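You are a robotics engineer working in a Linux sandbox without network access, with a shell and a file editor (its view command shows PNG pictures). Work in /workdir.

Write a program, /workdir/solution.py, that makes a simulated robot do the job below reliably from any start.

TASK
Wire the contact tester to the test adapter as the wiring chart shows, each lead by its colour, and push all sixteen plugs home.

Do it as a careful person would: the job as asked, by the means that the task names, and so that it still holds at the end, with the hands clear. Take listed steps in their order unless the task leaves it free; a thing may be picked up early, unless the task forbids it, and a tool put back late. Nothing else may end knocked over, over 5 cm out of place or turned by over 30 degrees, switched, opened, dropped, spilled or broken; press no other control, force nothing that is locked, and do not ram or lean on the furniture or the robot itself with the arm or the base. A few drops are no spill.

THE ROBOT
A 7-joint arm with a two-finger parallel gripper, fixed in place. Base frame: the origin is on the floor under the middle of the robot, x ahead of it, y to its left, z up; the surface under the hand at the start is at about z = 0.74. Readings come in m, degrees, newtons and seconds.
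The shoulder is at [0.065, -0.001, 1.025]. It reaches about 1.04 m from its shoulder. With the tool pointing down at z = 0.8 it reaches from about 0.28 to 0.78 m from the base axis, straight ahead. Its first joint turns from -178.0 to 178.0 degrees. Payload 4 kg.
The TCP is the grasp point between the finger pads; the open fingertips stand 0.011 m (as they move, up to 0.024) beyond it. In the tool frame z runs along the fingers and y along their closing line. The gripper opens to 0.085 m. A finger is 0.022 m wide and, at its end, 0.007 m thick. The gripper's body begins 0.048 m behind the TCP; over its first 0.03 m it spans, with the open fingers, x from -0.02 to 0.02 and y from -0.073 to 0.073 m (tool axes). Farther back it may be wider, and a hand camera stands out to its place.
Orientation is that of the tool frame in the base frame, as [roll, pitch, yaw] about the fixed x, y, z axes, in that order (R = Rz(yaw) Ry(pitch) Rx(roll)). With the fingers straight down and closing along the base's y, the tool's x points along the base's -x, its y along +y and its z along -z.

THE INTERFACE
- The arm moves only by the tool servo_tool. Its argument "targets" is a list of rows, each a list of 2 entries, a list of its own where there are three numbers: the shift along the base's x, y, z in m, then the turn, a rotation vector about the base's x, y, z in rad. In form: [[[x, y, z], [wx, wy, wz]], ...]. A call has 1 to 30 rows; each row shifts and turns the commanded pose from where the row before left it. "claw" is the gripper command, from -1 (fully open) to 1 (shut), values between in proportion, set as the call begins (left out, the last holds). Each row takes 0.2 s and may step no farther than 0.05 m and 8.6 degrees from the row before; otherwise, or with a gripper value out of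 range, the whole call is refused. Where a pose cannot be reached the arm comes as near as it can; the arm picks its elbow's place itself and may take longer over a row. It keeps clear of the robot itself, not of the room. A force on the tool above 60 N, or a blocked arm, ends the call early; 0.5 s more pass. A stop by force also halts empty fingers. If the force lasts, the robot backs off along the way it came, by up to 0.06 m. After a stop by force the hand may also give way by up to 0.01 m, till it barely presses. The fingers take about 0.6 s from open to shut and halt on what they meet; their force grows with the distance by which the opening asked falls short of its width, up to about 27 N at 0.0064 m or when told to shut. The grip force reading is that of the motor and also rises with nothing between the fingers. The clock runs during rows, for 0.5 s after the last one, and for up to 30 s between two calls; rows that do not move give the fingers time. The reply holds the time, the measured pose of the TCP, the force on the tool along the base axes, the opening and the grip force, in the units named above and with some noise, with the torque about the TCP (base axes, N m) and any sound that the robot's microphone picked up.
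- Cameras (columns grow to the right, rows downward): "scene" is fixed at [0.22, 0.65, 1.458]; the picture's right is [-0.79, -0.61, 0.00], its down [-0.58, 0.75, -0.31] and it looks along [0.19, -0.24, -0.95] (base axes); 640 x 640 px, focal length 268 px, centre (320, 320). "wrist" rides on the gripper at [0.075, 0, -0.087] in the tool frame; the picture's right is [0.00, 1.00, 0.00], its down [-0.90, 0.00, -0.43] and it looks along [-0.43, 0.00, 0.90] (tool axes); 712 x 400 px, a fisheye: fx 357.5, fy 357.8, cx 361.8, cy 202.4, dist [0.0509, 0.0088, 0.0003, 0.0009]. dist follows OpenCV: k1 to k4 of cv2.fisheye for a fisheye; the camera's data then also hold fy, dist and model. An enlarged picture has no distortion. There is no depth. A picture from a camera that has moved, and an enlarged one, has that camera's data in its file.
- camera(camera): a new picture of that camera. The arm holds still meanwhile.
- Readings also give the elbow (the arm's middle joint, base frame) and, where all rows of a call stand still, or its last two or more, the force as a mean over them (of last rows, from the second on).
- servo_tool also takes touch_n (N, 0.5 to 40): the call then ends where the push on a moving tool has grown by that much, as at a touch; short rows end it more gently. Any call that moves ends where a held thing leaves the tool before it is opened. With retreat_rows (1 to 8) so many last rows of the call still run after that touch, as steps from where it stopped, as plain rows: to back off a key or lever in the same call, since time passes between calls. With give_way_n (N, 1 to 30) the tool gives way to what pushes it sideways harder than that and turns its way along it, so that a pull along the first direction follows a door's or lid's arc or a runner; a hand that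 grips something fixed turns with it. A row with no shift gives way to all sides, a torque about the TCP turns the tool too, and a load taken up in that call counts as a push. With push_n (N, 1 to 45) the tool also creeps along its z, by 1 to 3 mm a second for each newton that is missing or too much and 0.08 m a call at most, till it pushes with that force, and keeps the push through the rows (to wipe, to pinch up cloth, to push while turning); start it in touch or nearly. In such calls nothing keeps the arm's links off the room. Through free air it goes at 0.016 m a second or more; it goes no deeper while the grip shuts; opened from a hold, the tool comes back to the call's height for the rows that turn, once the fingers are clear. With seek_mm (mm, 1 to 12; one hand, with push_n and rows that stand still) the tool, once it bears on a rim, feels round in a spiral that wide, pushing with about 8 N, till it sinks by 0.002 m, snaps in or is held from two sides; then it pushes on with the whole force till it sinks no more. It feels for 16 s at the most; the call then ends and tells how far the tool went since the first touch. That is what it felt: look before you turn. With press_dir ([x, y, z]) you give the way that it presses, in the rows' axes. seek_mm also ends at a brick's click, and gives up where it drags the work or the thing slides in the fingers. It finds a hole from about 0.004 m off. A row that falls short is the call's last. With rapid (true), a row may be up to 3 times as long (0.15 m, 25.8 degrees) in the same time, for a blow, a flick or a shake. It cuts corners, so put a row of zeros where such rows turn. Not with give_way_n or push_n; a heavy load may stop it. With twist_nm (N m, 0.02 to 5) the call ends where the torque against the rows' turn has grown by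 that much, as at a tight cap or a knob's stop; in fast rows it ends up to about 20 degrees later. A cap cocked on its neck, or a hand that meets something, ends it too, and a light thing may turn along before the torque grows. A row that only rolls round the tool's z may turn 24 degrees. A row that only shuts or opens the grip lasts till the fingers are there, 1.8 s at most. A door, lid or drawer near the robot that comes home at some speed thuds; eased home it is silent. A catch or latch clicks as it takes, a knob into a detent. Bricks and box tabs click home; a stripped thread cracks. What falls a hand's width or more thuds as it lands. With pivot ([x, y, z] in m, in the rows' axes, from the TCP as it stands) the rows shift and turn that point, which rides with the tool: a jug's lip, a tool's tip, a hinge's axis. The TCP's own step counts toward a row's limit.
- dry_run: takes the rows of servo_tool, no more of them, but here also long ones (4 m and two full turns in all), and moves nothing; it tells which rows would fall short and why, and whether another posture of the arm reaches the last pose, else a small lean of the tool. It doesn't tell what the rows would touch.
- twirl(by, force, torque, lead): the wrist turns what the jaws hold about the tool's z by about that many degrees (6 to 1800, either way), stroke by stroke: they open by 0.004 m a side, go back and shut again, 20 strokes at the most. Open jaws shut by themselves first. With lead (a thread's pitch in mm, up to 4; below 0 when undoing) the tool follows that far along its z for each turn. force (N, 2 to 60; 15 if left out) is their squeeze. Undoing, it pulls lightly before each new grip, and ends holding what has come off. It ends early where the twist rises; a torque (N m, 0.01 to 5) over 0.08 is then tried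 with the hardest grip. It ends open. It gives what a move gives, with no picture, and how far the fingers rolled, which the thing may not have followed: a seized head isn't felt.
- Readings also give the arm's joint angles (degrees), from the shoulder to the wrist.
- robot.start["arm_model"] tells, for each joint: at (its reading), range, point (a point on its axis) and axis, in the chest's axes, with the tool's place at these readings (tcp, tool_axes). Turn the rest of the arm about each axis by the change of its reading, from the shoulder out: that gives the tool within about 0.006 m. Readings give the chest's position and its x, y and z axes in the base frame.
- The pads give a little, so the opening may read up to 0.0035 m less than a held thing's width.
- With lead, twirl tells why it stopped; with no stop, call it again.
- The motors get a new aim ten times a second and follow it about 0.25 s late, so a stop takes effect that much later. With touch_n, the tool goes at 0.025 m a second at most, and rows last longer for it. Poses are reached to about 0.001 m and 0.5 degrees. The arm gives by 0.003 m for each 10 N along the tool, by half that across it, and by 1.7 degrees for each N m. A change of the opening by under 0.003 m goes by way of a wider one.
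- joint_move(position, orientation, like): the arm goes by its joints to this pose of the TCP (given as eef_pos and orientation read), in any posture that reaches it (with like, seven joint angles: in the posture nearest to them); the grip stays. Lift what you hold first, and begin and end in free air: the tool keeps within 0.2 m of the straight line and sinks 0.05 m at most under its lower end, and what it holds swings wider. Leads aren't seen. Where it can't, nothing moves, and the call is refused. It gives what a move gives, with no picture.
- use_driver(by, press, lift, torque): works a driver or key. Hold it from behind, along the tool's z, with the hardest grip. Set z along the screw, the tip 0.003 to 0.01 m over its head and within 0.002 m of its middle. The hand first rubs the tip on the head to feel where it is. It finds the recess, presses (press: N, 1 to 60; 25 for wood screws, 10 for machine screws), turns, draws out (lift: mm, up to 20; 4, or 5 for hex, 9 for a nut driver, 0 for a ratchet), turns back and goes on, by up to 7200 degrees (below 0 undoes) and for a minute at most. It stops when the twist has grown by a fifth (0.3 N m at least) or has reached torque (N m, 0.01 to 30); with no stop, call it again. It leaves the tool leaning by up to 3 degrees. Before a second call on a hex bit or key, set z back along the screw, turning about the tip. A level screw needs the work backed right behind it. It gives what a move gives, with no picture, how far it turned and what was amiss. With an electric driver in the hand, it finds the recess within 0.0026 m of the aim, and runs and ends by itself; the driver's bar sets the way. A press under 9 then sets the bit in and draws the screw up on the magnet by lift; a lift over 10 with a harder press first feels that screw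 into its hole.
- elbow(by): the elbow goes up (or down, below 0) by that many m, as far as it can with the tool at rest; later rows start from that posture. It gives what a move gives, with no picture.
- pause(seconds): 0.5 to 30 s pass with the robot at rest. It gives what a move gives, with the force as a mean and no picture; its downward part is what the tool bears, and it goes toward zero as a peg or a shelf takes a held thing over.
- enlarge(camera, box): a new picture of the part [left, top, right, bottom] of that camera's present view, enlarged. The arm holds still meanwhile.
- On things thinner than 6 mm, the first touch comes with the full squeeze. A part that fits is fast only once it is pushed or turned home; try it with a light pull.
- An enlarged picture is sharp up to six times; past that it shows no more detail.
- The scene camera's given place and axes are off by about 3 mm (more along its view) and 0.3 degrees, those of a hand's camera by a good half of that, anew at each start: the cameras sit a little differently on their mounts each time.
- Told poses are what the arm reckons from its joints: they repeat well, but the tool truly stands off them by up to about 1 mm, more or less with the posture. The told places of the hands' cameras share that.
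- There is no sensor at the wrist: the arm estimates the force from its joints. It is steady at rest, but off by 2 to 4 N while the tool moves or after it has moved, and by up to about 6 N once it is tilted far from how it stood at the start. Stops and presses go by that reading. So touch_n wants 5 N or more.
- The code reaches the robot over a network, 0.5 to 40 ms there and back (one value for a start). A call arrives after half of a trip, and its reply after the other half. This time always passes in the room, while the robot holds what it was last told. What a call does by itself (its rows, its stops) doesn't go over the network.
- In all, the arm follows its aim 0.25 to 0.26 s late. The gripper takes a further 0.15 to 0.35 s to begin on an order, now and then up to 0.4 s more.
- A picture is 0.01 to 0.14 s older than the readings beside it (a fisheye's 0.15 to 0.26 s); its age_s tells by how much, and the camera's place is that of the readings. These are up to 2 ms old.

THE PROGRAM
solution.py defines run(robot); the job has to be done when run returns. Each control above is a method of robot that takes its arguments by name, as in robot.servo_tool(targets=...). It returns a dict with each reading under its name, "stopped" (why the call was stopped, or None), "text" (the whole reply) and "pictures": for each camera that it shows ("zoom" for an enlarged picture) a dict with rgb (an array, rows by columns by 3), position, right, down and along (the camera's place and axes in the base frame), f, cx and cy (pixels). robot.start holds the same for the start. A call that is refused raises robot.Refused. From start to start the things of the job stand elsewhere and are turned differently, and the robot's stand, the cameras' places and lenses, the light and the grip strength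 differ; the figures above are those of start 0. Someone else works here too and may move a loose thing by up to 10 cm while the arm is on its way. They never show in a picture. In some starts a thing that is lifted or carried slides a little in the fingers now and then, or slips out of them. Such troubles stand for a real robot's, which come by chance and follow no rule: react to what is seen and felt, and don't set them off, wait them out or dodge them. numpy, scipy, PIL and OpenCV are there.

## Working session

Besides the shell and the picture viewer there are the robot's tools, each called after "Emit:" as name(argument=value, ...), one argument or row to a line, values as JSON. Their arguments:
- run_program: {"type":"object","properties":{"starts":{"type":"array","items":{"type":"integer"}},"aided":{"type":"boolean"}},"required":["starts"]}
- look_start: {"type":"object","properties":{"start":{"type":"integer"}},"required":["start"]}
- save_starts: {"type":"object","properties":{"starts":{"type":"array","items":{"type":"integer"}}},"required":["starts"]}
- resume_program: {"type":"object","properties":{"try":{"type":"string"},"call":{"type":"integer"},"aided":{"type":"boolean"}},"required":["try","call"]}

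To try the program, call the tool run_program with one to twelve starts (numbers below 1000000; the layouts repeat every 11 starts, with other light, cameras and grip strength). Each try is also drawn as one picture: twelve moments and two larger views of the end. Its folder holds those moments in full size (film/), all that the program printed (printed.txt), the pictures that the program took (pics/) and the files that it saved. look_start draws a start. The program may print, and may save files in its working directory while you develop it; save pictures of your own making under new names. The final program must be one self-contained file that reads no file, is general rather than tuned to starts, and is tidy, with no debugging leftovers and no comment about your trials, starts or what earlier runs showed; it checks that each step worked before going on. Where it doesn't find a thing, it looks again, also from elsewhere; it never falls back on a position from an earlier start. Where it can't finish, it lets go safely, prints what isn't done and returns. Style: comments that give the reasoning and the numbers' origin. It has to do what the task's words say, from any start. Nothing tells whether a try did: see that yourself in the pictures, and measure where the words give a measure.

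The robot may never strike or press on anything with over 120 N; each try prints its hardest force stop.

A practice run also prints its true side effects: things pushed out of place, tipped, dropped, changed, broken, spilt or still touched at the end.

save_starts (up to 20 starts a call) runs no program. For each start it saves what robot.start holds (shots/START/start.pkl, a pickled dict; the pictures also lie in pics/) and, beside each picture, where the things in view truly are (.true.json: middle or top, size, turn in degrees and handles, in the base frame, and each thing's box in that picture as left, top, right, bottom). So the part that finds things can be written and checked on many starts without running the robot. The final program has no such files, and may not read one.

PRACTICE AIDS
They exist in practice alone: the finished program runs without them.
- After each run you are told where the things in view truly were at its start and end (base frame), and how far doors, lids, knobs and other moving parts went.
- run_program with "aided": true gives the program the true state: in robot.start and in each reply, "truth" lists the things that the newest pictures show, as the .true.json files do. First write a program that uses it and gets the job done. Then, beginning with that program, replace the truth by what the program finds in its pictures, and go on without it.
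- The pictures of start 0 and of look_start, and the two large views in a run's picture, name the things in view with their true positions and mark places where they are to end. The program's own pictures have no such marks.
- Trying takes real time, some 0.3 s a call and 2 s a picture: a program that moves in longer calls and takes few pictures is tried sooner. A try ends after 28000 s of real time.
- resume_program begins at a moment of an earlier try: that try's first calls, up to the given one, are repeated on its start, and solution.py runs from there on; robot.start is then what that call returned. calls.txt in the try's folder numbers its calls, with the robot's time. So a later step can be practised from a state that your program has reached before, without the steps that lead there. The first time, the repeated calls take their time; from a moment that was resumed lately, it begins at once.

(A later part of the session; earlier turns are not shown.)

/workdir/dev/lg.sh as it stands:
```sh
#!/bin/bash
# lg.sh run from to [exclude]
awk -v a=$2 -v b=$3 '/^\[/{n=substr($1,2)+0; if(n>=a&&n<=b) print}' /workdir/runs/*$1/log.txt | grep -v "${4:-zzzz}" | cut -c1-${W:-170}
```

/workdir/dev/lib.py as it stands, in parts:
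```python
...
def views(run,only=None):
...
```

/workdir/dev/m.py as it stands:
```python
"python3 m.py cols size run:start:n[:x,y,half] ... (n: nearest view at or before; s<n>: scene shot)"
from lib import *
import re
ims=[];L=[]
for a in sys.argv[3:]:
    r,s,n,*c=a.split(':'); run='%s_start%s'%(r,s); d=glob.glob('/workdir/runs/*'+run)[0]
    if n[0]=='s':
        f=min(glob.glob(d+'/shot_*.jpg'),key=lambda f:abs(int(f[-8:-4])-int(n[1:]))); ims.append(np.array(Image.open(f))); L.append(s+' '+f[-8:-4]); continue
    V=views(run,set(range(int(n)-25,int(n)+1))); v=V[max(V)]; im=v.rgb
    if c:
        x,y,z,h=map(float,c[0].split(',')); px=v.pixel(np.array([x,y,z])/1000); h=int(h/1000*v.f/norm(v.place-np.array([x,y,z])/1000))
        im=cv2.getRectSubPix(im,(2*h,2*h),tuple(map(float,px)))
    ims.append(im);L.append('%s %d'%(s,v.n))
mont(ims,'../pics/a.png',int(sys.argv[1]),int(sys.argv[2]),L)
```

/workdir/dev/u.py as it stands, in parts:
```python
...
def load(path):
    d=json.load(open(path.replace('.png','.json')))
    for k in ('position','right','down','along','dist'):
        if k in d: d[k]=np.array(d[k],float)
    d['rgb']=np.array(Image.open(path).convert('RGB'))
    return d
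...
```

Emit:
run_program(
  starts=[1001,2014,3027,4040,5053,6066,7079,8092,9105,10118,11131,12151],
)

```text
start 1001: the program ran to its end; ended at 1935 s after 753 calls; force stops 0; side effects: none; picture: runs/037_start1001/film.png
truly, at the start (base frame, m): red test lead middle [0.668, 0.055, 0.743]; red test plug middle [0.558, 0.115, 0.746], turned 151.0 degrees; red test plug middle [0.587, 0.146, 0.746], turned 147.0 degrees; blue test lead middle [0.162, 0.629, 0.743]; blue test plug middle [0.249, 0.541, 0.746], turned 146.0 degrees; blue test plug middle [0.273, 0.574, 0.746], turned 144.0 degrees; yellow test lead middle [0.827, 0.231, 0.743]; yellow test plug middle [0.704, 0.245, 0.746], turned 176.0 degrees; green test lead middle [0.007, 0.512, 0.743]; green test plug middle [0.101, 0.431, 0.746], turned 174.0 degrees; green test plug middle [0.122, 0.465, 0.746], turned 156.0 degrees; white test lead middle [0.216, 0.717, 0.743]; white test plug middle [0.289, 0.617, 0.746], turned 142.0 degrees; white test plug middle [0.317, 0.645, 0.746], turned 132.0 degrees; black test lead middle [0.564, -0.055, 0.742]; black test plug middle [0.501, 0.051, 0.746], turned 104.0 degrees
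truly, at the end (base frame, m): red test lead middle [0.381, 0.379, 0.856]; red test plug middle [0.288, 0.469, 0.802], turned 30.0 degrees; red test plug middle [0.488, 0.268, 0.802], turned -88.0 degrees; blue test lead middle [0.316, 0.324, 0.827]; blue test plug middle [0.317, 0.439, 0.802], turned -14.0 degrees; blue test plug middle [0.412, 0.251, 0.802], turned 24.0 degrees; yellow test lead middle [0.354, 0.313, 0.835]; yellow test plug middle [0.429, 0.328, 0.802], turned -55.0 degrees; yellow test plug middle [0.347, 0.41, 0.802], turned -46.0 degrees; green test lead middle [0.416, 0.262, 0.836]; green test plug middle [0.472, 0.192, 0.802], turned 115.0 degrees; green test plug middle [0.377, 0.38, 0.802], turned -25.0 degrees; white test lead middle [0.351, 0.392, 0.822]; white test plug middle [0.241, 0.422, 0.802], turned -29.0 degrees; white test plug middle [0.459, 0.298, 0.802], turned 63.0 degrees; black test lead middle [0.332, 0.283, 0.841]
All sixteen plugs are home.

start 2014: the program ran to its end; ended at 1996 s after 800 calls; force stops 0; side effects: none; picture: runs/037_start2014/film.png
truly, at the start (base frame, m): red test lead middle [0.719, -0.014, 0.744]; red test plug middle [0.652, 0.09, 0.746], turned -164.0 degrees; red test plug middle [0.689, 0.107, 0.746], turned 155.0 degrees; blue test lead middle [0.273, 0.61, 0.743]; blue test plug middle [0.343, 0.508, 0.746], turned 136.0 degrees; blue test plug middle [0.372, 0.536, 0.746], turned 133.0 degrees; yellow test lead middle [0.88, 0.135, 0.743]; yellow test plug middle [0.797, 0.227, 0.746], turned 134.0 degrees; yellow test plug middle [0.831, 0.249, 0.746], turned 120.0 degrees; green test lead middle [0.136, 0.559, 0.743]; green test plug middle [0.189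, 0.447, 0.746], turned 130.0 degrees; green test plug middle [0.222, 0.47, 0.746], turned 120.0 degrees; white test lead middle [0.342, 0.727, 0.743]; white test plug middle [0.382, 0.61, 0.746], turned 124.0 degrees; white test plug middle [0.417, 0.629, 0.746], turned 114.0 degrees; black test lead middle [0.699, -0.077, 0.744]
truly, at the end (base frame, m): red test lead middle [0.48, 0.323, 0.855]; red test plug middle [0.394, 0.434, 0.802], turned 35.0 degrees; red test plug middle [0.595, 0.233, 0.802], turned -80.0 degrees; blue test lead middle [0.422, 0.282, 0.838]; blue test plug middle [0.423, 0.404, 0.802], turned -10.0 degrees; blue test plug middle [0.518, 0.216, 0.802], turned 24.0 degrees; yellow test lead middle [0.455, 0.279, 0.838]; yellow test plug middle [0.535, 0.292, 0.802], turned -51.0 degrees; yellow test plug middle [0.453, 0.374, 0.802], turned -45.0 degrees; green test lead middle [0.522, 0.272, 0.833]; green test plug middle [0.578, 0.156, 0.802], turned -65.0 degrees; green test plug middle [0.483, 0.344, 0.802], turned -26.0 degrees; white test lead middle [0.463, 0.358, 0.835]; white test plug middle [0.347, 0.387, 0.802], turned -12.0 degrees; white test plug middle [0.565, 0.262, 0.802], turned 69.0 degrees; black test lead middle [0.43, 0.245, 0.816]
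All sixteen plugs are home.

start 3027: the program ran to its end; ended at 1891 s after 764 calls; force stops 0; side effects: none; picture: runs/037_start3027/film.png
truly, at the start (base frame, m): red test lead middle [0.674, 0.025, 0.743]; red test plug middle [0.57, 0.093, 0.746], turned 141.0 degrees; red test plug middle [0.597, 0.122, 0.746], turned 133.0 degrees; blue test lead middle [0.217, 0.637, 0.743]; blue test plug middle [0.267, 0.524, 0.746], turned 125.0 degrees; blue test plug middle [0.301, 0.546, 0.746], turned 122.0 degrees; yellow test lead middle [0.842, 0.17, 0.743]; yellow test plug middle [0.74, 0.241, 0.746], turned 148.0 degrees; green test lead middle [0.06, 0.534, 0.743]; green test plug middle [0.124, 0.427, 0.746], turned 136.0 degrees; green test plug middle [0.155, 0.453, 0.746], turned 126.0 degrees; white test lead middle [0.276, 0.714, 0.743]; white test plug middle [0.335, 0.605, 0.746], turned 134.0 degrees; white test plug middle [0.367, 0.63, 0.746], turned 124.0 degrees; black test lead middle [0.594, -0.035, 0.743]; black test plug middle [0.491, 0.033, 0.746], turned 143.0 degrees
truly, at the end (base frame, m): red test lead middle [0.412, 0.32, 0.86]; red test plug middle [0.323, 0.434, 0.802], turned 35.0 degrees; red test plug middle [0.524, 0.233, 0.802], turned -75.0 degrees; blue test lead middle [0.376, 0.294, 0.843]; blue test plug middle [0.448, 0.216, 0.802], turned -155.0 degrees; blue test plug middle [0.353, 0.404, 0.802], turned -10.0 degrees; yellow test lead middle [0.387, 0.283, 0.829]; yellow test plug middle [0.464, 0.292, 0.802], turned -56.0 degrees; yellow test plug middle [0.382, 0.374, 0.802], turned -45.0 degrees; green test lead middle [0.455, 0.231, 0.835]; green test plug middle [0.507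, 0.156, 0.802], turned 115.0 degrees; green test plug middle [0.412, 0.344, 0.802], turned -23.0 degrees; white test lead middle [0.349, 0.314, 0.836]; white test plug middle [0.276, 0.387, 0.802], turned -10.0 degrees; white test plug middle [0.494, 0.262, 0.802], turned 155.0 degrees; black test lead middle [0.371, 0.251, 0.83]
All sixteen plugs are home.

start 4040: the program ran to its end; ended at 1902 s after 763 calls; force stops 0; side effects: none; picture: runs/037_start4040/film.png
truly, at the start (base frame, m): red test lead middle [0.602, 0.007, 0.743]; red test plug middle [0.513, 0.096, 0.746], turned 133.0 degrees; red test plug middle [0.548, 0.116, 0.746], turned 122.0 degrees; blue test lead middle [0.123, 0.595, 0.743]; blue test plug middle [0.208, 0.505, 0.746], turned 144.0 degrees; blue test plug middle [0.232, 0.537, 0.746], turned 142.0 degrees; yellow test lead middle [0.708, 0.103, 0.743]; yellow test plug middle [0.635, 0.203, 0.746], turned 127.0 degrees; yellow test plug middle [0.671, 0.221, 0.746], turned 116.0 degrees; green test lead middle [0.02, 0.488, 0.743]; green test plug middle [0.103, 0.396, 0.746], turned 147.0 degrees; green test plug middle [0.128, 0.427, 0.746], turned 137.0 degrees; white test lead middle [0.148, 0.664, 0.743]; white test plug middle [0.257, 0.606, 0.746], turned 167.0 degrees; white test plug middle [0.27, 0.643, 0.746], turned 157.0 degrees; black test lead middle [0.527, -0.031, 0.743]
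truly, at the end (base frame, m): red test lead middle [0.337, 0.317, 0.853]; red test plug middle [0.252, 0.434, 0.802], turned 35.0 degrees; red test plug middle [0.453, 0.233, 0.802], turned -75.0 degrees; blue test lead middle [0.303, 0.289, 0.837]; blue test plug middle [0.377, 0.216, 0.802], turned -131.0 degrees; blue test plug middle [0.282, 0.404, 0.802], turned -9.0 degrees; yellow test lead middle [0.324, 0.279, 0.825]; yellow test plug middle [0.394, 0.292, 0.802], turned -55.0 degrees; yellow test plug middle [0.312, 0.374, 0.802], turned -45.0 degrees; green test lead middle [0.375, 0.228, 0.833]; green test plug middle [0.436, 0.156, 0.802], turned 115.0 degrees; green test plug middle [0.341, 0.344, 0.802], turned -25.0 degrees; white test lead middle [0.323, 0.356, 0.83]; white test plug middle [0.206, 0.387, 0.802], turned -14.0 degrees; white test plug middle [0.424, 0.262, 0.802], turned 64.0 degrees; black test lead middle [0.295, 0.249, 0.832]
All sixteen plugs are home.

start 5053: the program ran to its end; ended at 1961 s after 772 calls; force stops 0; side effects: none; picture: runs/037_start5053/film.png
truly, at the start (base frame, m): red test lead middle [0.772, 0.053, 0.744]; red test plug middle [0.659, 0.092, 0.746], turned 148.0 degrees; red test plug middle [0.672, 0.131, 0.746], turned 163.0 degrees; blue test lead middle [0.243, 0.679, 0.743]; blue test plug middle [0.293, 0.566, 0.746], turned 124.0 degrees; blue test plug middle [0.326, 0.588, 0.746], turned 122.0 degrees; yellow test lead middle [0.819, 0.161, 0.743]; yellow test plug middle [0.734, 0.251, 0.746], turned 135.0 degrees; yellow test plug middle [0.767, 0.273, 0.746], turned 123.0 degrees; green test lead middle [0.114, 0.592, 0.743]; green test plug middle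 [0.149, 0.473, 0.746], turned 122.0 degrees; green test plug middle [0.185, 0.49, 0.746], turned 112.0 degrees; white test lead middle [0.3, 0.762, 0.743]; white test plug middle [0.356, 0.652, 0.746], turned 132.0 degrees; white test plug middle [0.388, 0.675, 0.746], turned 122.0 degrees; black test lead middle [0.638, -0.025, 0.743]
truly, at the end (base frame, m): red test lead middle [0.448, 0.362, 0.851]; red test plug middle [0.559, 0.268, 0.802], turned 10.0 degrees; red test plug middle [0.358, 0.469, 0.802], turned -135.0 degrees; blue test lead middle [0.386, 0.321, 0.829]; blue test plug middle [0.388, 0.439, 0.802], turned -15.0 degrees; blue test plug middle [0.483, 0.251, 0.802], turned -65.0 degrees; yellow test lead middle [0.422, 0.319, 0.828]; yellow test plug middle [0.5, 0.328, 0.802], turned -51.0 degrees; yellow test plug middle [0.418, 0.41, 0.802], turned -45.0 degrees; green test lead middle [0.489, 0.304, 0.834]; green test plug middle [0.542, 0.192, 0.802], turned -66.0 degrees; green test plug middle [0.448, 0.38, 0.802], turned -26.0 degrees; white test lead middle [0.431, 0.4, 0.839]; white test plug middle [0.312, 0.422, 0.802], turned -81.0 degrees; white test plug middle [0.529, 0.298, 0.802], turned 64.0 degrees; black test lead middle [0.416, 0.292, 0.84]
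All sixteen plugs are home.

start 6066: the program ran to its end; ended at 2005 s after 815 calls; force stops 0; side effects: none; picture: runs/037_start6066/film.png
truly, at the start (base frame, m): red test lead middle [0.772, 0.045, 0.743]; red test plug middle [0.685, 0.132, 0.746], turned -167.0 degrees; red test plug middle [0.715, 0.156, 0.746], turned -171.0 degrees; blue test lead middle [0.258, 0.66, 0.743]; blue test plug middle [0.344, 0.572, 0.746], turned 145.0 degrees; blue test plug middle [0.368, 0.604, 0.746], turned 143.0 degrees; yellow test lead middle [0.965, 0.219, 0.743]; yellow test plug middle [0.864, 0.29, 0.746], turned 147.0 degrees; green test lead middle [0.163, 0.491, 0.742]; green test plug middle [0.265, 0.421, 0.746], turned -136.0 degrees; green test plug middle [0.282, 0.457, 0.746], turned -149.0 degrees; white test lead middle [0.362, 0.731, 0.743]; white test plug middle [0.457, 0.651, 0.746], turned 156.0 degrees; white test plug middle [0.477, 0.686, 0.746], turned 146.0 degrees; black test lead middle [0.736, 0.006, 0.743]; black test plug middle [0.626, 0.075, 0.746], turned 137.0 degrees
truly, at the end (base frame, m): red test lead middle [0.542, 0.382, 0.835]; red test plug middle [0.429, 0.469, 0.802], turned -50.0 degrees; red test plug middle [0.63, 0.268, 0.802], turned -100.0 degrees; blue test lead middle [0.457, 0.323, 0.833]; blue test plug middle [0.459, 0.439, 0.802], turned -10.0 degrees; blue test plug middle [0.554, 0.251, 0.802], turned 25.0 degrees; yellow test lead middle [0.493, 0.316, 0.839]; yellow test plug middle [0.571, 0.328, 0.802], turned -51.0 degrees; yellow test plug middle [0.489, 0.409, 0.802], turned -45.0 degrees; green test lead middle [0.566, 0.299, 0.831]; green test plug middle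 [0.613, 0.192, 0.802], turned -66.0 degrees; green test plug middle [0.518, 0.38, 0.802], turned -25.0 degrees; white test lead middle [0.504, 0.403, 0.83]; white test plug middle [0.382, 0.422, 0.802], turned -80.0 degrees; white test plug middle [0.6, 0.298, 0.803], turned 49.0 degrees; black test lead middle [0.538, 0.322, 0.836]
All sixteen plugs are home.

start 7079: the program ran to its end; ended at 2016 s after 807 calls; force stops 0; side effects: none; picture: runs/037_start7079/film.png
truly, at the start (base frame, m): red test lead middle [0.88, 0.028, 0.744]; red test plug middle [0.76, 0.057, 0.746], turned 83.0 degrees; red test plug middle [0.774, 0.092, 0.746], turned 89.0 degrees; blue test lead middle [0.352, 0.604, 0.743]; blue test plug middle [0.419, 0.499, 0.746], turned 129.0 degrees; blue test plug middle [0.449, 0.526, 0.746], turned 128.0 degrees; yellow test lead middle [0.935, 0.117, 0.743]; yellow test plug middle [0.854, 0.207, 0.746], turned -140.0 degrees; yellow test plug middle [0.885, 0.233, 0.746], turned 158.0 degrees; green test lead middle [0.2, 0.456, 0.742]; green test plug middle [0.302, 0.386, 0.746], turned -147.0 degrees; green test plug middle [0.319, 0.423, 0.746], turned -155.0 degrees; white test lead middle [0.344, 0.688, 0.743]; white test plug middle [0.436, 0.604, 0.746], turned 145.0 degrees; white test plug middle [0.457, 0.638, 0.746], turned 147.0 degrees; black test lead middle [0.77, -0.071, 0.743]
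truly, at the end (base frame, m): red test lead middle [0.549, 0.315, 0.865]; red test plug middle [0.665, 0.233, 0.802], turned -41.0 degrees; red test plug middle [0.464, 0.434, 0.802], turned -135.0 degrees; blue test lead middle [0.565, 0.343, 0.829]; blue test plug middle [0.494, 0.404, 0.802], turned -80.0 degrees; blue test plug middle [0.589, 0.216, 0.802], turned 25.0 degrees; yellow test lead middle [0.518, 0.284, 0.834]; yellow test plug middle [0.606, 0.292, 0.802], turned -141.0 degrees; yellow test plug middle [0.524, 0.374, 0.802], turned -45.0 degrees; green test lead middle [0.552, 0.224, 0.832]; green test plug middle [0.554, 0.344, 0.802], turned -24.0 degrees; green test plug middle [0.648, 0.156, 0.802], turned -65.0 degrees; white test lead middle [0.503, 0.331, 0.836]; white test plug middle [0.418, 0.387, 0.802], turned -79.0 degrees; white test plug middle [0.635, 0.263, 0.802], turned 115.0 degrees; black test lead middle [0.555, 0.29, 0.843]
All sixteen plugs are home.

start 8092: the program ran to its end; ended at 1941 s after 768 calls; force stops 0; side effects: none; picture: runs/037_start8092/film.png
truly, at the start (base frame, m): red test lead middle [0.697, -0.047, 0.743]; red test plug middle [0.588, 0.011, 0.746], turned 143.0 degrees; red test plug middle [0.611, 0.044, 0.746], turned 129.0 degrees; blue test lead middle [0.218, 0.55, 0.743]; blue test plug middle [0.27, 0.437, 0.746], turned 126.0 degrees; blue test plug middle [0.303, 0.46, 0.746], turned 123.0 degrees; yellow test lead middle [0.771, 0.026, 0.743]; yellow test plug middle [0.7, 0.126, 0.746], turned 119.0 degrees; yellow test plug middle [0.732, 0.143, 0.746], turned 114.0 degrees; green test lead middle [0.096, 0.421, 0.743]; green test plug middle [0.165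, 0.318, 0.746], turned 139.0 degrees; green test plug middle [0.194, 0.345, 0.746], turned 129.0 degrees; white test lead middle [0.243, 0.627, 0.743]; white test plug middle [0.319, 0.529, 0.746], turned 143.0 degrees; white test plug middle [0.347, 0.559, 0.746], turned 133.0 degrees; black test lead middle [0.607, -0.1, 0.743]
truly, at the end (base frame, m): red test lead middle [0.413, 0.25, 0.855]; red test plug middle [0.323, 0.363, 0.802], turned 35.0 degrees; red test plug middle [0.524, 0.162, 0.802], turned -80.0 degrees; blue test lead middle [0.377, 0.224, 0.841]; blue test plug middle [0.448, 0.145, 0.802], turned -150.0 degrees; blue test plug middle [0.353, 0.333, 0.802], turned -10.0 degrees; yellow test lead middle [0.391, 0.204, 0.835]; yellow test plug middle [0.465, 0.221, 0.802], turned -50.0 degrees; yellow test plug middle [0.382, 0.303, 0.802], turned -45.0 degrees; green test lead middle [0.459, 0.195, 0.835]; green test plug middle [0.507, 0.086, 0.802], turned -65.0 degrees; green test plug middle [0.412, 0.274, 0.802], turned -25.0 degrees; white test lead middle [0.397, 0.298, 0.835]; white test plug middle [0.277, 0.316, 0.803], turned -13.0 degrees; white test plug middle [0.494, 0.192, 0.803], turned 60.0 degrees; black test lead middle [0.371, 0.181, 0.827]
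All sixteen plugs are home.

start 9105: the program ran to its end; ended at 1877 s after 771 calls; force stops 0; side effects: none; picture: runs/037_start9105/film.png
truly, at the start (base frame, m): red test lead middle [0.818, -0.028, 0.743]; red test plug middle [0.715, 0.042, 0.746], turned 140.0 degrees; red test plug middle [0.743, 0.071, 0.746], turned 132.0 degrees; blue test lead middle [0.323, 0.58, 0.743]; blue test plug middle [0.377, 0.469, 0.746], turned 127.0 degrees; blue test plug middle [0.41, 0.492, 0.746], turned 124.0 degrees; yellow test lead middle [0.911, 0.066, 0.743]; yellow test plug middle [0.818, 0.148, 0.746], turned 141.0 degrees; yellow test plug middle [0.849, 0.174, 0.746], turned 127.0 degrees; green test lead middle [0.164, 0.432, 0.743]; green test plug middle [0.258, 0.351, 0.746], turned 164.0 degrees; green test plug middle [0.279, 0.386, 0.746], turned 147.0 degrees; white test lead middle [0.387, 0.675, 0.743]; white test plug middle [0.442, 0.564, 0.746], turned 132.0 degrees; white test plug middle [0.475, 0.587, 0.746], turned 122.0 degrees; black test lead middle [0.696, -0.094, 0.743]
truly, at the end (base frame, m): red test lead middle [0.498, 0.27, 0.856]; red test plug middle [0.63, 0.197, 0.802], turned -81.0 degrees; red test plug middle [0.429, 0.398, 0.802], turned -150.0 degrees; blue test lead middle [0.476, 0.259, 0.843]; blue test plug middle [0.554, 0.18, 0.802], turned -155.0 degrees; blue test plug middle [0.459, 0.368, 0.802], turned -15.0 degrees; yellow test lead middle [0.492, 0.242, 0.839]; yellow test plug middle [0.571, 0.257, 0.802], turned -51.0 degrees; yellow test plug middle [0.489, 0.339, 0.802], turned -45.0 degrees; green test lead middle [0.568, 0.229, 0.835]; green test plug middle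 [0.613, 0.121, 0.802], turned -66.0 degrees; green test plug middle [0.518, 0.309, 0.802], turned -25.0 degrees; white test lead middle [0.494, 0.315, 0.859]; white test plug middle [0.382, 0.351, 0.802], turned -13.0 degrees; white test plug middle [0.601, 0.227, 0.803], turned 64.0 degrees; black test lead middle [0.48, 0.222, 0.828]
All sixteen plugs are home.

start 10118: the program ran to its end; ended at 1945 s after 822 calls; force stops 0; side effects: none; picture: runs/037_start10118/film.png
truly, at the start (base frame, m): red test lead middle [0.667, -0.017, 0.743]; red test plug middle [0.562, 0.05, 0.746], turned 142.0 degrees; red test plug middle [0.589, 0.079, 0.746], turned 133.0 degrees; blue test lead middle [0.157, 0.568, 0.743]; blue test plug middle [0.239, 0.475, 0.746], turned 142.0 degrees; blue test plug middle [0.264, 0.506, 0.746], turned 140.0 degrees; yellow test lead middle [0.772, 0.101, 0.743]; yellow test plug middle [0.685, 0.19, 0.746], turned 137.0 degrees; yellow test plug middle [0.718, 0.213, 0.746], turned 123.0 degrees; green test lead middle [0.012, 0.478, 0.743]; green test plug middle [0.081, 0.374, 0.746], turned 139.0 degrees; green test plug middle [0.11, 0.402, 0.746], turned 129.0 degrees; white test lead middle [0.206, 0.653, 0.743]; white test plug middle [0.286, 0.557, 0.746], turned 145.0 degrees; white test plug middle [0.312, 0.588, 0.746], turned 135.0 degrees; black test lead middle [0.544, -0.091, 0.743]
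truly, at the end (base frame, m): red test lead middle [0.381, 0.288, 0.856]; red test plug middle [0.288, 0.398, 0.802], turned 40.0 degrees; red test plug middle [0.489, 0.197, 0.802], turned -80.0 degrees; blue test lead middle [0.339, 0.255, 0.845]; blue test plug middle [0.412, 0.18, 0.802], turned -150.0 degrees; blue test plug middle [0.317, 0.368, 0.802], turned -15.0 degrees; yellow test lead middle [0.352, 0.25, 0.827]; yellow test plug middle [0.429, 0.257, 0.802], turned -51.0 degrees; yellow test plug middle [0.347, 0.339, 0.802], turned -45.0 degrees; green test lead middle [0.396, 0.189, 0.849]; green test plug middle [0.472, 0.121, 0.802], turned 115.0 degrees; green test plug middle [0.377, 0.309, 0.802], turned -25.0 degrees; white test lead middle [0.353, 0.319, 0.83]; white test plug middle [0.241, 0.351, 0.802], turned -16.0 degrees; white test plug middle [0.459, 0.227, 0.802], turned 65.0 degrees; black test lead middle [0.335, 0.217, 0.829]
All sixteen plugs are home.

start 11131: the program ran to its end; ended at 2023 s after 842 calls; force stops 0; side effects: none; picture: runs/037_start11131/film.png
truly, at the start (base frame, m): red test lead middle [0.738, 0.087, 0.743]; red test plug middle [0.639, 0.161, 0.746], turned -54.0 degrees; red test plug middle [0.666, 0.188, 0.746], turned 137.0 degrees; blue test lead middle [0.253, 0.738, 0.743]; blue test plug middle [0.302, 0.627, 0.746], turned 62.0 degrees; blue test plug middle [0.338, 0.646, 0.746], turned 54.0 degrees; yellow test lead middle [0.874, 0.239, 0.743]; yellow test plug middle [0.759, 0.285, 0.746], turned 161.0 degrees; yellow test plug middle [0.779, 0.319, 0.746], turned 147.0 degrees; green test lead middle [0.128, 0.634, 0.743]; green test plug middle [0.172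, 0.518, 0.746], turned 126.0 degrees; green test plug middle [0.207, 0.539, 0.746], turned 116.0 degrees; white test lead middle [0.26, 0.76, 0.745]; white test plug middle [0.371, 0.702, 0.746], turned 9.0 degrees; white test plug middle [0.381, 0.74, 0.746], turned 47.0 degrees; black test lead middle [0.705, 0.069, 0.743]
truly, at the end (base frame, m): red test lead middle [0.442, 0.423, 0.869]; red test plug middle [0.358, 0.54, 0.802], turned 50.0 degrees; red test plug middle [0.559, 0.339, 0.802], turned 135.0 degrees; blue test lead middle [0.383, 0.391, 0.845]; blue test plug middle [0.388, 0.51, 0.802], turned -43.0 degrees; blue test plug middle [0.483, 0.322, 0.802], turned 25.0 degrees; yellow test lead middle [0.419, 0.385, 0.84]; yellow test plug middle [0.5, 0.398, 0.802], turned -41.0 degrees; yellow test plug middle [0.418, 0.48, 0.802], turned -43.0 degrees; green test lead middle [0.504, 0.371, 0.83]; green test plug middle [0.542, 0.262, 0.802], turned -65.0 degrees; green test plug middle [0.448, 0.45, 0.802], turned -25.0 degrees; white test lead middle [0.426, 0.464, 0.861]; white test plug middle [0.53, 0.368, 0.802], turned -116.0 degrees; white test plug middle [0.312, 0.493, 0.802], turned 100.0 degrees; black test lead middle [0.405, 0.355, 0.851]
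All sixteen plugs are home.

start 12151: the program ran to its end; ended at 2839 s after 1229 calls; force stops 0; side effects: none; picture: runs/037_start12151/film.png
truly, at the start (base frame, m): red test lead middle [0.697, -0.047, 0.743]; red test plug middle [0.588, 0.011, 0.746], turned 143.0 degrees; red test plug middle [0.611, 0.044, 0.746], turned 129.0 degrees; blue test lead middle [0.218, 0.55, 0.743]; blue test plug middle [0.27, 0.437, 0.746], turned 126.0 degrees; blue test plug middle [0.303, 0.46, 0.746], turned 123.0 degrees; yellow test lead middle [0.771, 0.026, 0.743]; yellow test plug middle [0.7, 0.126, 0.746], turned 119.0 degrees; yellow test plug middle [0.732, 0.144, 0.746], turned 114.0 degrees; green test lead middle [0.096, 0.421, 0.743]; green test plug middle [0.165, 0.318, 0.746], turned 139.0 degrees; green test plug middle [0.194, 0.345, 0.746], turned 129.0 degrees; white test lead middle [0.243, 0.627, 0.743]; white test plug middle [0.319, 0.529, 0.746], turned 143.0 degrees; white test plug middle [0.346, 0.559, 0.746], turned 133.0 degrees; black test lead middle [0.607, -0.1, 0.743]
truly, at the end (base frame, m): red test lead middle [0.425, 0.258, 0.846]; red test plug middle [0.323, 0.363, 0.802], turned 37.0 degrees; red test plug middle [0.524, 0.162, 0.802], turned -81.0 degrees; blue test lead middle [0.354, 0.215, 0.823]; blue test plug middle [0.353, 0.333, 0.802], turned -9.0 degrees; blue test plug middle [0.448, 0.145, 0.802], turned 24.0 degrees; yellow test lead middle [0.394, 0.207, 0.825]; yellow test plug middle [0.464, 0.221, 0.802], turned -47.0 degrees; yellow test plug middle [0.382, 0.303, 0.802], turned -45.0 degrees; green test lead middle [0.463, 0.199, 0.829]; green test plug middle [0.507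, 0.086, 0.802], turned -66.0 degrees; green test plug middle [0.412, 0.274, 0.802], turned -25.0 degrees; white test lead middle [0.394, 0.278, 0.852]; white test plug middle [0.276, 0.316, 0.802], turned -13.0 degrees; white test plug middle [0.494, 0.192, 0.805], turned -22.0 degrees; black test lead middle [0.366, 0.172, 0.818]
All sixteen plugs are home.
```

```bash
cd /workdir; for r in runs/037_*; do echo == $r $(grep -E "panel$" $r/log.txt | cut -c1-30); grep -E "POSTURE|SHORT|TROUBLE|FISH|TUG|INSPECT|CONTORT|UNDER|pop|thud|unplug |STOP|RESYNC|ROLL|SWEEP" $r/log.txt | grep -v "^\[1 " | cut -c1-130; done
```

```text
== runs/037_start1001 [753 1935/2546] panel
[732 1883/2480] INSPECT 3
[741 1908/2522] INSPECT 5
== runs/037_start10118 [822 1945/2640] panel
[307 722/1030] TUG [-0.1263 -0.1087  0.3696] [-1.2055 -1.4821 -0.8   ]
[311 726/1037] TUG [-0.1278 -0.1084  0.3757] [ 1.13   -0.5683 -0.3   ]
[360 798/1138] FISH green 4 [ 0.126 -0.     0.05 ]
[367 809/1145]   unplug 0.0131
[368 809/1149] HEARD pop
[368 812/1149]   unplugged pop [ 0.4915 -1.4861 -1.4   ] 0.0131
[809 1919/2573] INSPECT 5
== runs/037_start11131 [842 2023/2719] panel
[471 1118/1539] TROUBLE something lies under the fingers 
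== runs/037_start12151 [1229 2839/3703] panel
[550 1411/1933]   unplug 0.0133
[551 1411/1937] HEARD pop
[551 1413/1937]   unplugged pop [ 1.2772  1.2684 -1.    ] 0.0133
[553 1421/1949] TUG [0.2462 0.0335 0.1114] [-2.4785 -1.0521  4.6   ]
[557 1425/1957] TUG [0.2476 0.0344 0.1115] [-0.0059 -1.697   1.6   ]
[560 1427/1961] TROUBLE a wire holds the hand back 
[567 1459/2008] HEARD thud
[614 1586/2168]   unplug 0.0133
[615 1586/2172] HEARD pop
[615 1588/2172]   unplugged pop [1.5576 0.5603 0.7   ] 0.0133
[617 1596/2182] TUG [0.2479 0.0347 0.1117] [ 1.2664 -1.8429  3.7   ]
[621 1600/2189] TUG [0.2479 0.0361 0.112 ] [ 0.9934  0.9865 -0.3   ]
[624 1601/2193] TROUBLE a wire holds the hand back 
[866 2200/2977] INSPECT 5
[874 2220/2993] INSPECT B
[911 2280/3054] INSPECT 5
[920 2302/3070] INSPECT B
[945 2353/3123]   unplug 0.0133
[946 2353/3128] HEARD pop
[946 2355/3128]   unplugged pop [-0.0631  2.1923  0.6   ] 0.0133
[972 2392/3189] INSPECT G
[1006 2442/3239] INSPECT 7
[1016 2465/3263] INSPECT B
[1019 2469/3270] STOP stopped in row 1: the held thing left the tool; the commanded pose is now the measured one
[1033 2498/3302]   unplug 0.0127
[1034 2498/3307] HEARD pop
[1034 2500/3307]   unplugged pop [ 1.1382  1.976  -0.5   ] 0.0127
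[1055 2527/3357] STOP stopped in row 1: the held thing left the tool; the commanded pose is now the measured one
[1060 2537/3368] INSPECT E
[1069 2556/3397] INSPECT G
[1104 2611/3448] INSPECT 7
[1114 2634/3466] INSPECT B
[1130 2664/3502]   unplug 0.0133
[1131 2664/3506] HEARD pop
[1131 2666/3506]   unplugged pop [0.5716 1.6951 0.7   ] 0.0133
[1155 2704/3567] INSPECT F
[1164 2721/3589] INSPECT G
[1198 2770/3637] INSPECT 7
[1208 2793/3657] INSPECT B
[1216 2811/3678] INSPECT G
== runs/037_start2014 [800 1996/2676] panel
[281 681/987] TROUBLE the plug is held by its edges 
[786 1968/2628] INSPECT 5
== runs/037_start3027 [764 1891/2586] panel
[751 1863/2556] INSPECT 5
== runs/037_start4040 [763 1902/2443] panel
[741 1858/2382] INSPECT 5
[750 1876/2407] INSPECT E
== runs/037_start5053 [772 1961/2719] panel
[87 183/260] TROUBLE the fingers don't hold the plug's body 
[109 241/350] HEARD thud
[760 1934/2694] INSPECT 5
== runs/037_start6066 [815 2005/2639] panel
[173 409/469] RESYNC [ 0.3933 -0.037   0.1115] [ 0.3924 -0.033   0.1123] [  0.3  62.6 -37.6  47.4  28.1  79.8 108.6]
[802 1973/2550] INSPECT B
== runs/037_start7079 [807 2016/2700] panel
[794 1990/2675] INSPECT 5
== runs/037_start8092 [768 1941/2823] panel
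[595 1536/2262] TUG [ 0.0922 -0.0603  0.1498] [-0.5674 -1.555  -2.1   ]
[599 1540/2269] TUG [ 0.0931 -0.0601  0.1513] [-1.7712 -3.1801 -4.3   ]
[604 1545/2279] TUG [ 0.096  -0.0589  0.1355] [-0.7076 -0.4235 -2.6   ]
[608 1548/2287] TUG [ 0.0936 -0.0592  0.134 ] [ 4.5966  0.3486 -4.1   ]
[615 1560/2302] RESYNC [-0.1668 -0.0504  0.2652] [-0.1628 -0.0504  0.2638] [  91.1   29.3   11.6   77.3    7.    83.3 -126.3]
== runs/037_start9105 [771 1877/2482] panel
[757 1846/2451] INSPECT 5
[762 1855/2462] STOP stopped in row 8: the held thing left the tool; the commanded pose is now the measured one
```

```bash
cd /workdir; grep -E "RESULT|push|press|seat|inspect|INSPECT|rake|unplug|straddle|TROUBLE|FISH" runs/037_start12151/log.txt | awk -F'[][ ]' '$2>400' | cut -c1-190
```

```text
[412 1037/1463]   push -18.4 [1.1 1.4 1.4] snap True 0.0127 44.7
[415 1039/1469]   seat -0.25 0.8101 0.8101 0.7495 [-0.4  0.4]
[417 1046/1476] RESULT black G home
[454 1155/1607]   push -18.1 [1.6 0.3 1.9] snap True 0.0127 44.9
[457 1156/1611]   seat 0.0 0.8605 0.8605 0.8548 [-0.1 -0.1]
[460 1165/1616] RESULT black 6 home
[497 1262/1735]   push -18.6 [-0.1  1.7  2.4] snap True 0.0127 45.0
[500 1264/1740]   seat 0.0 0.7133 0.7133 0.6793 [0.3 0.1]
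[502 1270/1745] RESULT white 5 home
[534 1391/1907]   rake 0.02
[540 1399/1918]   push -15.2 [0.4 1.8 5.3] snap True 0.0127 45.0
[545 1406/1926]   press [-1.   0.7  1.5] [2.1 0.3 6.5]  True 0.0096
[549 1410/1932]   seat 0.25 0.7643 0.7643 0.1726 [ 0.3 -0. ]
[550 1411/1933]   unplug 0.0133
[551 1413/1937]   unplugged pop [ 1.2772  1.2684 -1.    ] 0.0133
[560 1427/1961] TROUBLE a wire holds the hand back 
[598 1566/2140]   rake 0.02
[604 1574/2149]   push -16.4 [0.1 1.  3.2]  True 0.0127 44.8
[609 1581/2161]   press [-0.3  0.6  1.7] [ 0.4 -0.1  6.1] snap True 0.0096
[613 1584/2167]   seat 2.0 0.7565 0.3072 0.3735 [1.4 1.2]
[614 1586/2168]   unplug 0.0133
[615 1588/2172]   unplugged pop [1.5576 0.5603 0.7   ] 0.0133
[624 1601/2193] TROUBLE a wire holds the hand back 
[657 1709/2320]   rake 0.02
[663 1717/2331]   push -16.6 [ 0.8 -0.1  2.1] snap True 0.0127 44.3
[668 1724/2340]   press [-0.3  0.5  0.6] [ 0.7 -0.9  5.8]  True 0.0096
[673 1734/2348] RESULT white B home
[704 1820/2460]   rake 0.02
[710 1827/2473]   push -18.3 [ 2.  -0.   0.9] snap True 0.0127 44.8
[713 1829/2478]   seat 0.0 0.7383 0.7383 0.621 [ 0.2 -0. ]
[715 1836/2484] RESULT orange 7 home
[751 1946/2694]   push -18.5 [0.6 0.6 2.3] snap True 0.0127 45.1
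[754 1948/2697]   seat 0.0 0.7765 0.7765 0.6975 [0.4 0.1]
[756 1955/2703] RESULT orange D home
[793 2040/2789]   push -18.5 [-0.4 -4.  23. ] snap False 0.0127 45.0
[796 2042/2792]   seat 0.0 0.765 0.765 0.7677 [-0.1 -0. ]
[798 2049/2796] RESULT red C home
[835 2158/2934]   push -18.4 [0.7 2.  0.7] snap True 0.0127 44.5
[838 2160/2937]   seat 0.0 0.8379 0.8379 0.851 [-0.2 -0. ]
[840 2167/2942] RESULT red 1 home
[844 2171/2947] inspect {'1': inf, '2': inf, '3': inf, '4': 0.5, '5': inf, '6': inf, '7': inf, '8': 0.75}
[850 2178/2953] inspect {'1': inf, '2': 0.25, '3': -0.25, '5': inf, '6': inf, '7': 0.75, '8': 0.75}
[854 2184/2959] inspect {'1': 0.5, '5': -0.75, '6': 0.5, '7': 0.75, '8': 0.75}
[858 2189/2967] inspect {'A': 0.25, 'B': 1.5, 'C': -0.25, 'D': 0.25, 'E': 0.5, 'F': 0.5, 'G': 0.25, 'H': inf}
[862 2195/2972] inspect {'B': 1.75, 'H': inf}
[866 2200/2977] inspect {'B': 1.75, 'H': 0.0}
[866 2200/2977] INSPECT 5
[870 2210/2985]   press [-0.5  0.8 -0.3] [0.6 1.1 3.5]  True 0.0081
[874 2220/2993] INSPECT B
[878 2229/3005]   press [1.  0.5 0.9] [-0.1  0.1  4.9]  True 0.0083
[882 2232/3012]   seat 1.5 0.6121 0.4398 0.4873 [0.8 0.8]
[888 2250/3024] inspect {'1': 0.25, '2': 0.5, '3': 0.25, '4': inf, '5': inf, '6': inf, '7': 0.5, '8': inf}
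[893 2257/3030] inspect {'4': 0.0, '5': inf, '6': 0.25, '8': 0.5}
[897 2261/3035] inspect {'5': inf}
[902 2266/3041] inspect {'A': 0.75, 'B': 1.75, 'C': -0.5, 'D': inf, 'E': 0.5, 'F': inf, 'G': inf, 'H': inf}
[907 2273/3048] inspect {'A': 0.5, 'B': 1.75, 'D': -0.25, 'F': inf, 'G': inf, 'H': inf}
[911 2280/3054] inspect {'B': 1.75, 'F': 0.75, 'G': inf, 'H': 0.0}
[911 2280/3054] INSPECT 5
[916 2292/3062]   press [ 0.1 -0.4 -0.4] [0.9 2.5 3.3]  True 0.0088
[920 2302/3070] INSPECT B
[924 2311/3077]   press [1.2 2.9 1.1] [0.3 2.1 2.3]  True 0.0224
[928 2315/3083]   seat 2.25 0.5787 0.3199 0.4053 [1.6 0.7]
[934 2333/3095]   straddle [ 0.9419 -1.2951 -1.1824]
[942 2351/3119]   straddle [ 0.5035 -0.0908 -0.7824]
[945 2353/3123]   unplug 0.0133
[946 2355/3128]   unplugged pop [-0.0631  2.1923  0.6   ] 0.0133
[954 2367/3153]   rake 0.025
[960 2374/3165]   push -18.7 [-1.9 -3.3 23.1] snap False 0.0133 44.7
[963 2376/3170]   seat 0.5 0.6643 0.6643 0.3699 [0.5 0.3]
[966 2382/3178]   press [-0.1  0.6  1.1] [0.4 1.5 7.2]  True 0.0096
[970 2385/3183]   seat 2.0 0.5453 0.3108 0.3969 [0.6 0.4]
[972 2392/3189] RESULT white B home
[972 2392/3189] INSPECT G
[976 2400/3199]   press [ 0.1 -0.1 -0.3] [0.1 0.8 5.1]  True 0.0091
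[984 2415/3215] inspect {'1': 0.5, '2': 0.25, '3': 0.25, '4': inf, '5': inf, '6': 2.5, '7': 1.0, '8': inf}
[989 2422/3220] inspect {'4': -0.25, '5': inf, '6': -0.25, '7': 1.0, '8': 0.0}
[993 2426/3224] inspect {'5': 0.25, '7': 1.0}
[997 2430/3229] inspect {'A': 0.0, 'B': 2.0, 'C': -0.25, 'D': inf, 'E': 1.5, 'F': inf, 'G': inf, 'H': inf}
[1002 2436/3234] inspect {'B': 1.75, 'D': 0.0, 'E': 1.25, 'F': inf, 'G': inf, 'H': inf}
[1006 2442/3239] inspect {'B': 1.75, 'E': 1.25, 'F': 0.25, 'G': inf, 'H': 0.0}
[1006 2442/3239] INSPECT 7
[1012 2456/3252]   press [-0.3  0.2 -0.2] [0.4 2.3 2.8]  True 0.0096
[1016 2465/3263] INSPECT B
[1021 2475/3278]   press [0.5 0.9 1.7] [ 0.7 -0.3  4.7]  True 0.0125
[1025 2479/3285]   seat 2.25 0.6778 0.2648 0.3562 [ 0.4 -0. ]
[1030 2496/3298]   straddle [ 1.3535  0.3306 -0.1824]
[1033 2498/3302]   unplug 0.0127
[1034 2500/3307]   unplugged pop [ 1.1382  1.976  -0.5   ] 0.0127
[1042 2512/3329]   rake 0.025
[1048 2519/3340]   push -19.7 [-0.8 -3.3 21. ] snap False 0.0127 45.2
[1051 2521/3345]   seat 1.25 0.5864 0.4797 0.348 [0.8 0.3]
[1054 2527/3356]   press [0.  0.7 0.4] [ 1.  -0.7  8.7]  True 0.0081
[1060 2537/3368] RESULT white B home
[1060 2537/3368] INSPECT E
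[1064 2546/3383]   press [1.2 2.3 2.3] [0.9 2.  6.5]  True 0.0083
[1068 2550/3391]   seat -0.5 0.489 0.489 0.3384 [0.4 1.1]
[1069 2556/3397] INSPECT G
[1074 2566/3407]   press [ 0.7 -0.7 -0.4] [-1.1  0.2  4.3]  True 0.0083
[1082 2582/3423] inspect {'1': 0.5, '2': 0.25, '3': 0.5, '4': inf, '5': inf, '6': -0.25, '7': 1.0, '8': inf}
[1087 2589/3428] inspect {'4': 0.25, '5': inf, '7': 1.0, '8': 0.25}
[1091 2594/3432] inspect {'5': 0.0, '7': 1.0}
[1095 2598/3437] inspect {'A': 0.0, 'B': 2.0, 'C': 0.0, 'D': 0.0, 'E': 2.0, 'F': 1.75, 'G': inf, 'H': inf}
[1100 2605/3443] inspect {'B': 2.0, 'E': 0.5, 'F': 1.75, 'G': inf, 'H': inf}
[1104 2611/3448] inspect {'B': 2.0, 'F': 1.75, 'G': inf, 'H': 0.0}
[1104 2611/3448] INSPECT 7
[1110 2624/3456]   press [-1.3  0.8 -0.2] [-0.4  1.   1.9]  True 0.0088
[1114 2634/3466] INSPECT B
[1118 2642/3476]   press [0.9 0.2 1. ] [0.4 0.8 5.4]  True 0.0083
[1122 2645/3483]   seat -0.25 0.5894 0.5894 0.3094 [-0.3  1. ]
[1127 2662/3497]   straddle [-1.7627 -1.0728 -2.0824]
[1130 2664/3502]   unplug 0.0133
[1131 2666/3506]   unplugged pop [0.5716 1.6951 0.7   ] 0.0133
[1139 2678/3528]   rake 0.025
[1145 2686/3542]   push -17.4 [0.5 1.8 3.4] snap True 0.0133 44.8
[1150 2693/3555]   press [0.2 0.9 0.1] [ 0.1 -1.   6.7]  True 0.0083
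[1155 2704/3567] RESULT white B home
[1155 2704/3567] INSPECT F
[1159 2711/3576]   press [1.4 0.8 6.4] [ 1.8 -2.9  3.5]  True 0.0073
[1163 2714/3583]   seat 0.75 0.536 0.5267 0.4883 [ 0.5 -0.4]
[1164 2721/3589] INSPECT G
[1168 2728/3597]   press [ 0.   1.  -0.2] [-0.6  0.4  3.6]  True 0.0083
[1176 2743/3612] inspect {'1': 0.25, '2': 0.25, '3': 0.75, '4': inf, '5': inf, '6': 0.0, '7': 2.25, '8': 0.25}
[1181 2750/3617] inspect {'3': 0.75, '4': 0.25, '5': inf, '7': 2.25}
[1185 2754/3622] inspect {'3': 0.75, '5': 0.0, '7': 2.25}
[1189 2758/3627] inspect {'A': 0.25, 'B': 2.5, 'C': 1.0, 'D': 0.25, 'E': 0.5, 'F': 0.75, 'G': inf, 'H': inf}
[1194 2764/3632] inspect {'B': 2.5, 'C': 0.75, 'F': 0.75, 'G': inf, 'H': inf}
[1198 2770/3637] inspect {'B': 2.5, 'C': 0.25, 'F': 0.5, 'G': inf, 'H': 0.0}
[1198 2770/3637] INSPECT 7
[1204 2784/3646]   press [-1.   1.  -0.5] [1.4 0.7 2.5]  True 0.0083
[1208 2793/3657] INSPECT B
[1212 2802/3668]   press [0.7 0.7 0.6] [-0.7  1.4  5. ]  True 0.0083
[1216 2811/3678] INSPECT G
[1221 2822/3688]   press [ 0.6 -0.5 -0.2] [0.2 0.8 4.6]  True 0.0088
```

```bash
cd /workdir/dev; W=170 ./lg.sh 037_start12151 524 570 | cut -c1-170; python3 - <<'E'
from lib import *
V=views('037_start12151',set())
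import pickle
ns=[]
with open('/workdir/runs/037_start12151/views.pkl','rb') as f:
    while True:
        try: d=pickle.load(f); ns.append(d['n'])
        except EOFError: break
print([n for n in ns if n>130])
E
```

```text
[528 1381/1893]   held [-1.9 -0.1 18.5] 11.8 0.7 moved [0.1 0.4 1.6] 2.7 0.0127 guess -0.0005 -0.0002 0.0167 9.0969
[528 1381/1893]   ring None
[532 1385/1898]   peck [1.2 0.1 0. ] [ 0.2 -0.9 -1. ] [1.5 0.5 1.9] True
[534 1391/1907]   rake 0.02
[539 1397/1914]   peck [0.8 0.1 0. ] [  0.6   0.  -13.5] [0.9 3.5 1.1] True
[540 1397/1918] HEARD snap
[540 1399/1918]   push -15.2 [0.4 1.8 5.3] snap True 0.0127 45.0
[545 1406/1926]   press [-1.   0.7  1.5] [2.1 0.3 6.5]  True 0.0096
[549 1410/1932]   seat 0.25 0.7643 0.7643 0.1726 [ 0.3 -0. ]
[550 1411/1933]   unplug 0.0133
[551 1411/1937] HEARD pop
[551 1413/1937]   unplugged pop [ 1.2772  1.2684 -1.    ] 0.0133
[553 1421/1949] TUG [0.2462 0.0335 0.1114] [-2.4785 -1.0521  4.6   ]
[557 1425/1957] TUG [0.2476 0.0344 0.1115] [-0.0059 -1.697   1.6   ]
[560 1427/1961] TROUBLE a wire holds the hand back 
[566 1459/2005] survey [-0.13 -0.01  0.  ] 0.0 75.0 -0.5269
[567 1459/2008] HEARD thud
[570 1465/2016] white x [Plug([-118.    49.5    6.5] h155 up0 s0.94)]
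[570 1465/2020]   grasp Plug([-118.    49.5    6.5] h155 up0 s0.94) pitch 90 skew 0 lean 0 lift 0.0 ease 1.0 cost 3.2
[139, 152, 154, 156, 158, 161, 175, 179, 183, 196, 198, 201, 203, 206, 216, 225, 238, 240, 243, 246, 249, 263, 269, 282, 284, 286, 288, 290, 300, 313, 326, 328, 330, 332, 337, 350, 358, 371, 374, 376, 378, 382, 393, 402, 415, 417, 420, 422, 424, 438, 444, 457, 460, 462, 464, 468, 478, 487, 500, 502, 504, 506, 509, 523, 528, 549, 555, 559, 568, 570, 573, 587, 592, 613, 619, 623, 632, 634, 636, 646, 651, 673, 675, 677, 679, 689, 698, 713, 715, 717, 719, 722, 736, 741, 754, 756, 759, 761, 764, 774, 783, 796, 798, 801, 803, 805, 819, 825, 838, 840, 842, 844, 847, 850, 852, 854, 856, 858, 860, 862, 864, 866, 882, 886, 888, 891, 893, 895, 897, 900, 902, 905, 907, 909, 911, 928, 935, 943, 948, 963, 970, 972, 982, 984, 987, 989, 991, 993, 995, 997, 1000, 1002, 1004, 1006, 1025, 1031, 1036, 1051, 1060, 1068, 1080, 1082, 1085, 1087, 1089, 1091, 1093, 1095, 1098, 1100, 1102, 1104, 1122, 1128, 1133, 1155, 1163, 1174, 1176, 1179, 1181, 1183, 1185, 1187, 1189, 1192, 1194, 1196, 1198, 1229]
```

```bash
cd /workdir/dev; B=242,0,55,45; python3 m.py 4 480 037:12151:139 037:12151:240 037:12151:328 037:12151:528:$B 037:12151:549:$B 037:12151:555:242,20,80,70 037:12151:592:$B 037:12151:613:$B 037:12151:651:$B 037:12151:948:$B 037:12151:1036:$B 037:12151:1133:$B
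```

```text
(no output)
```

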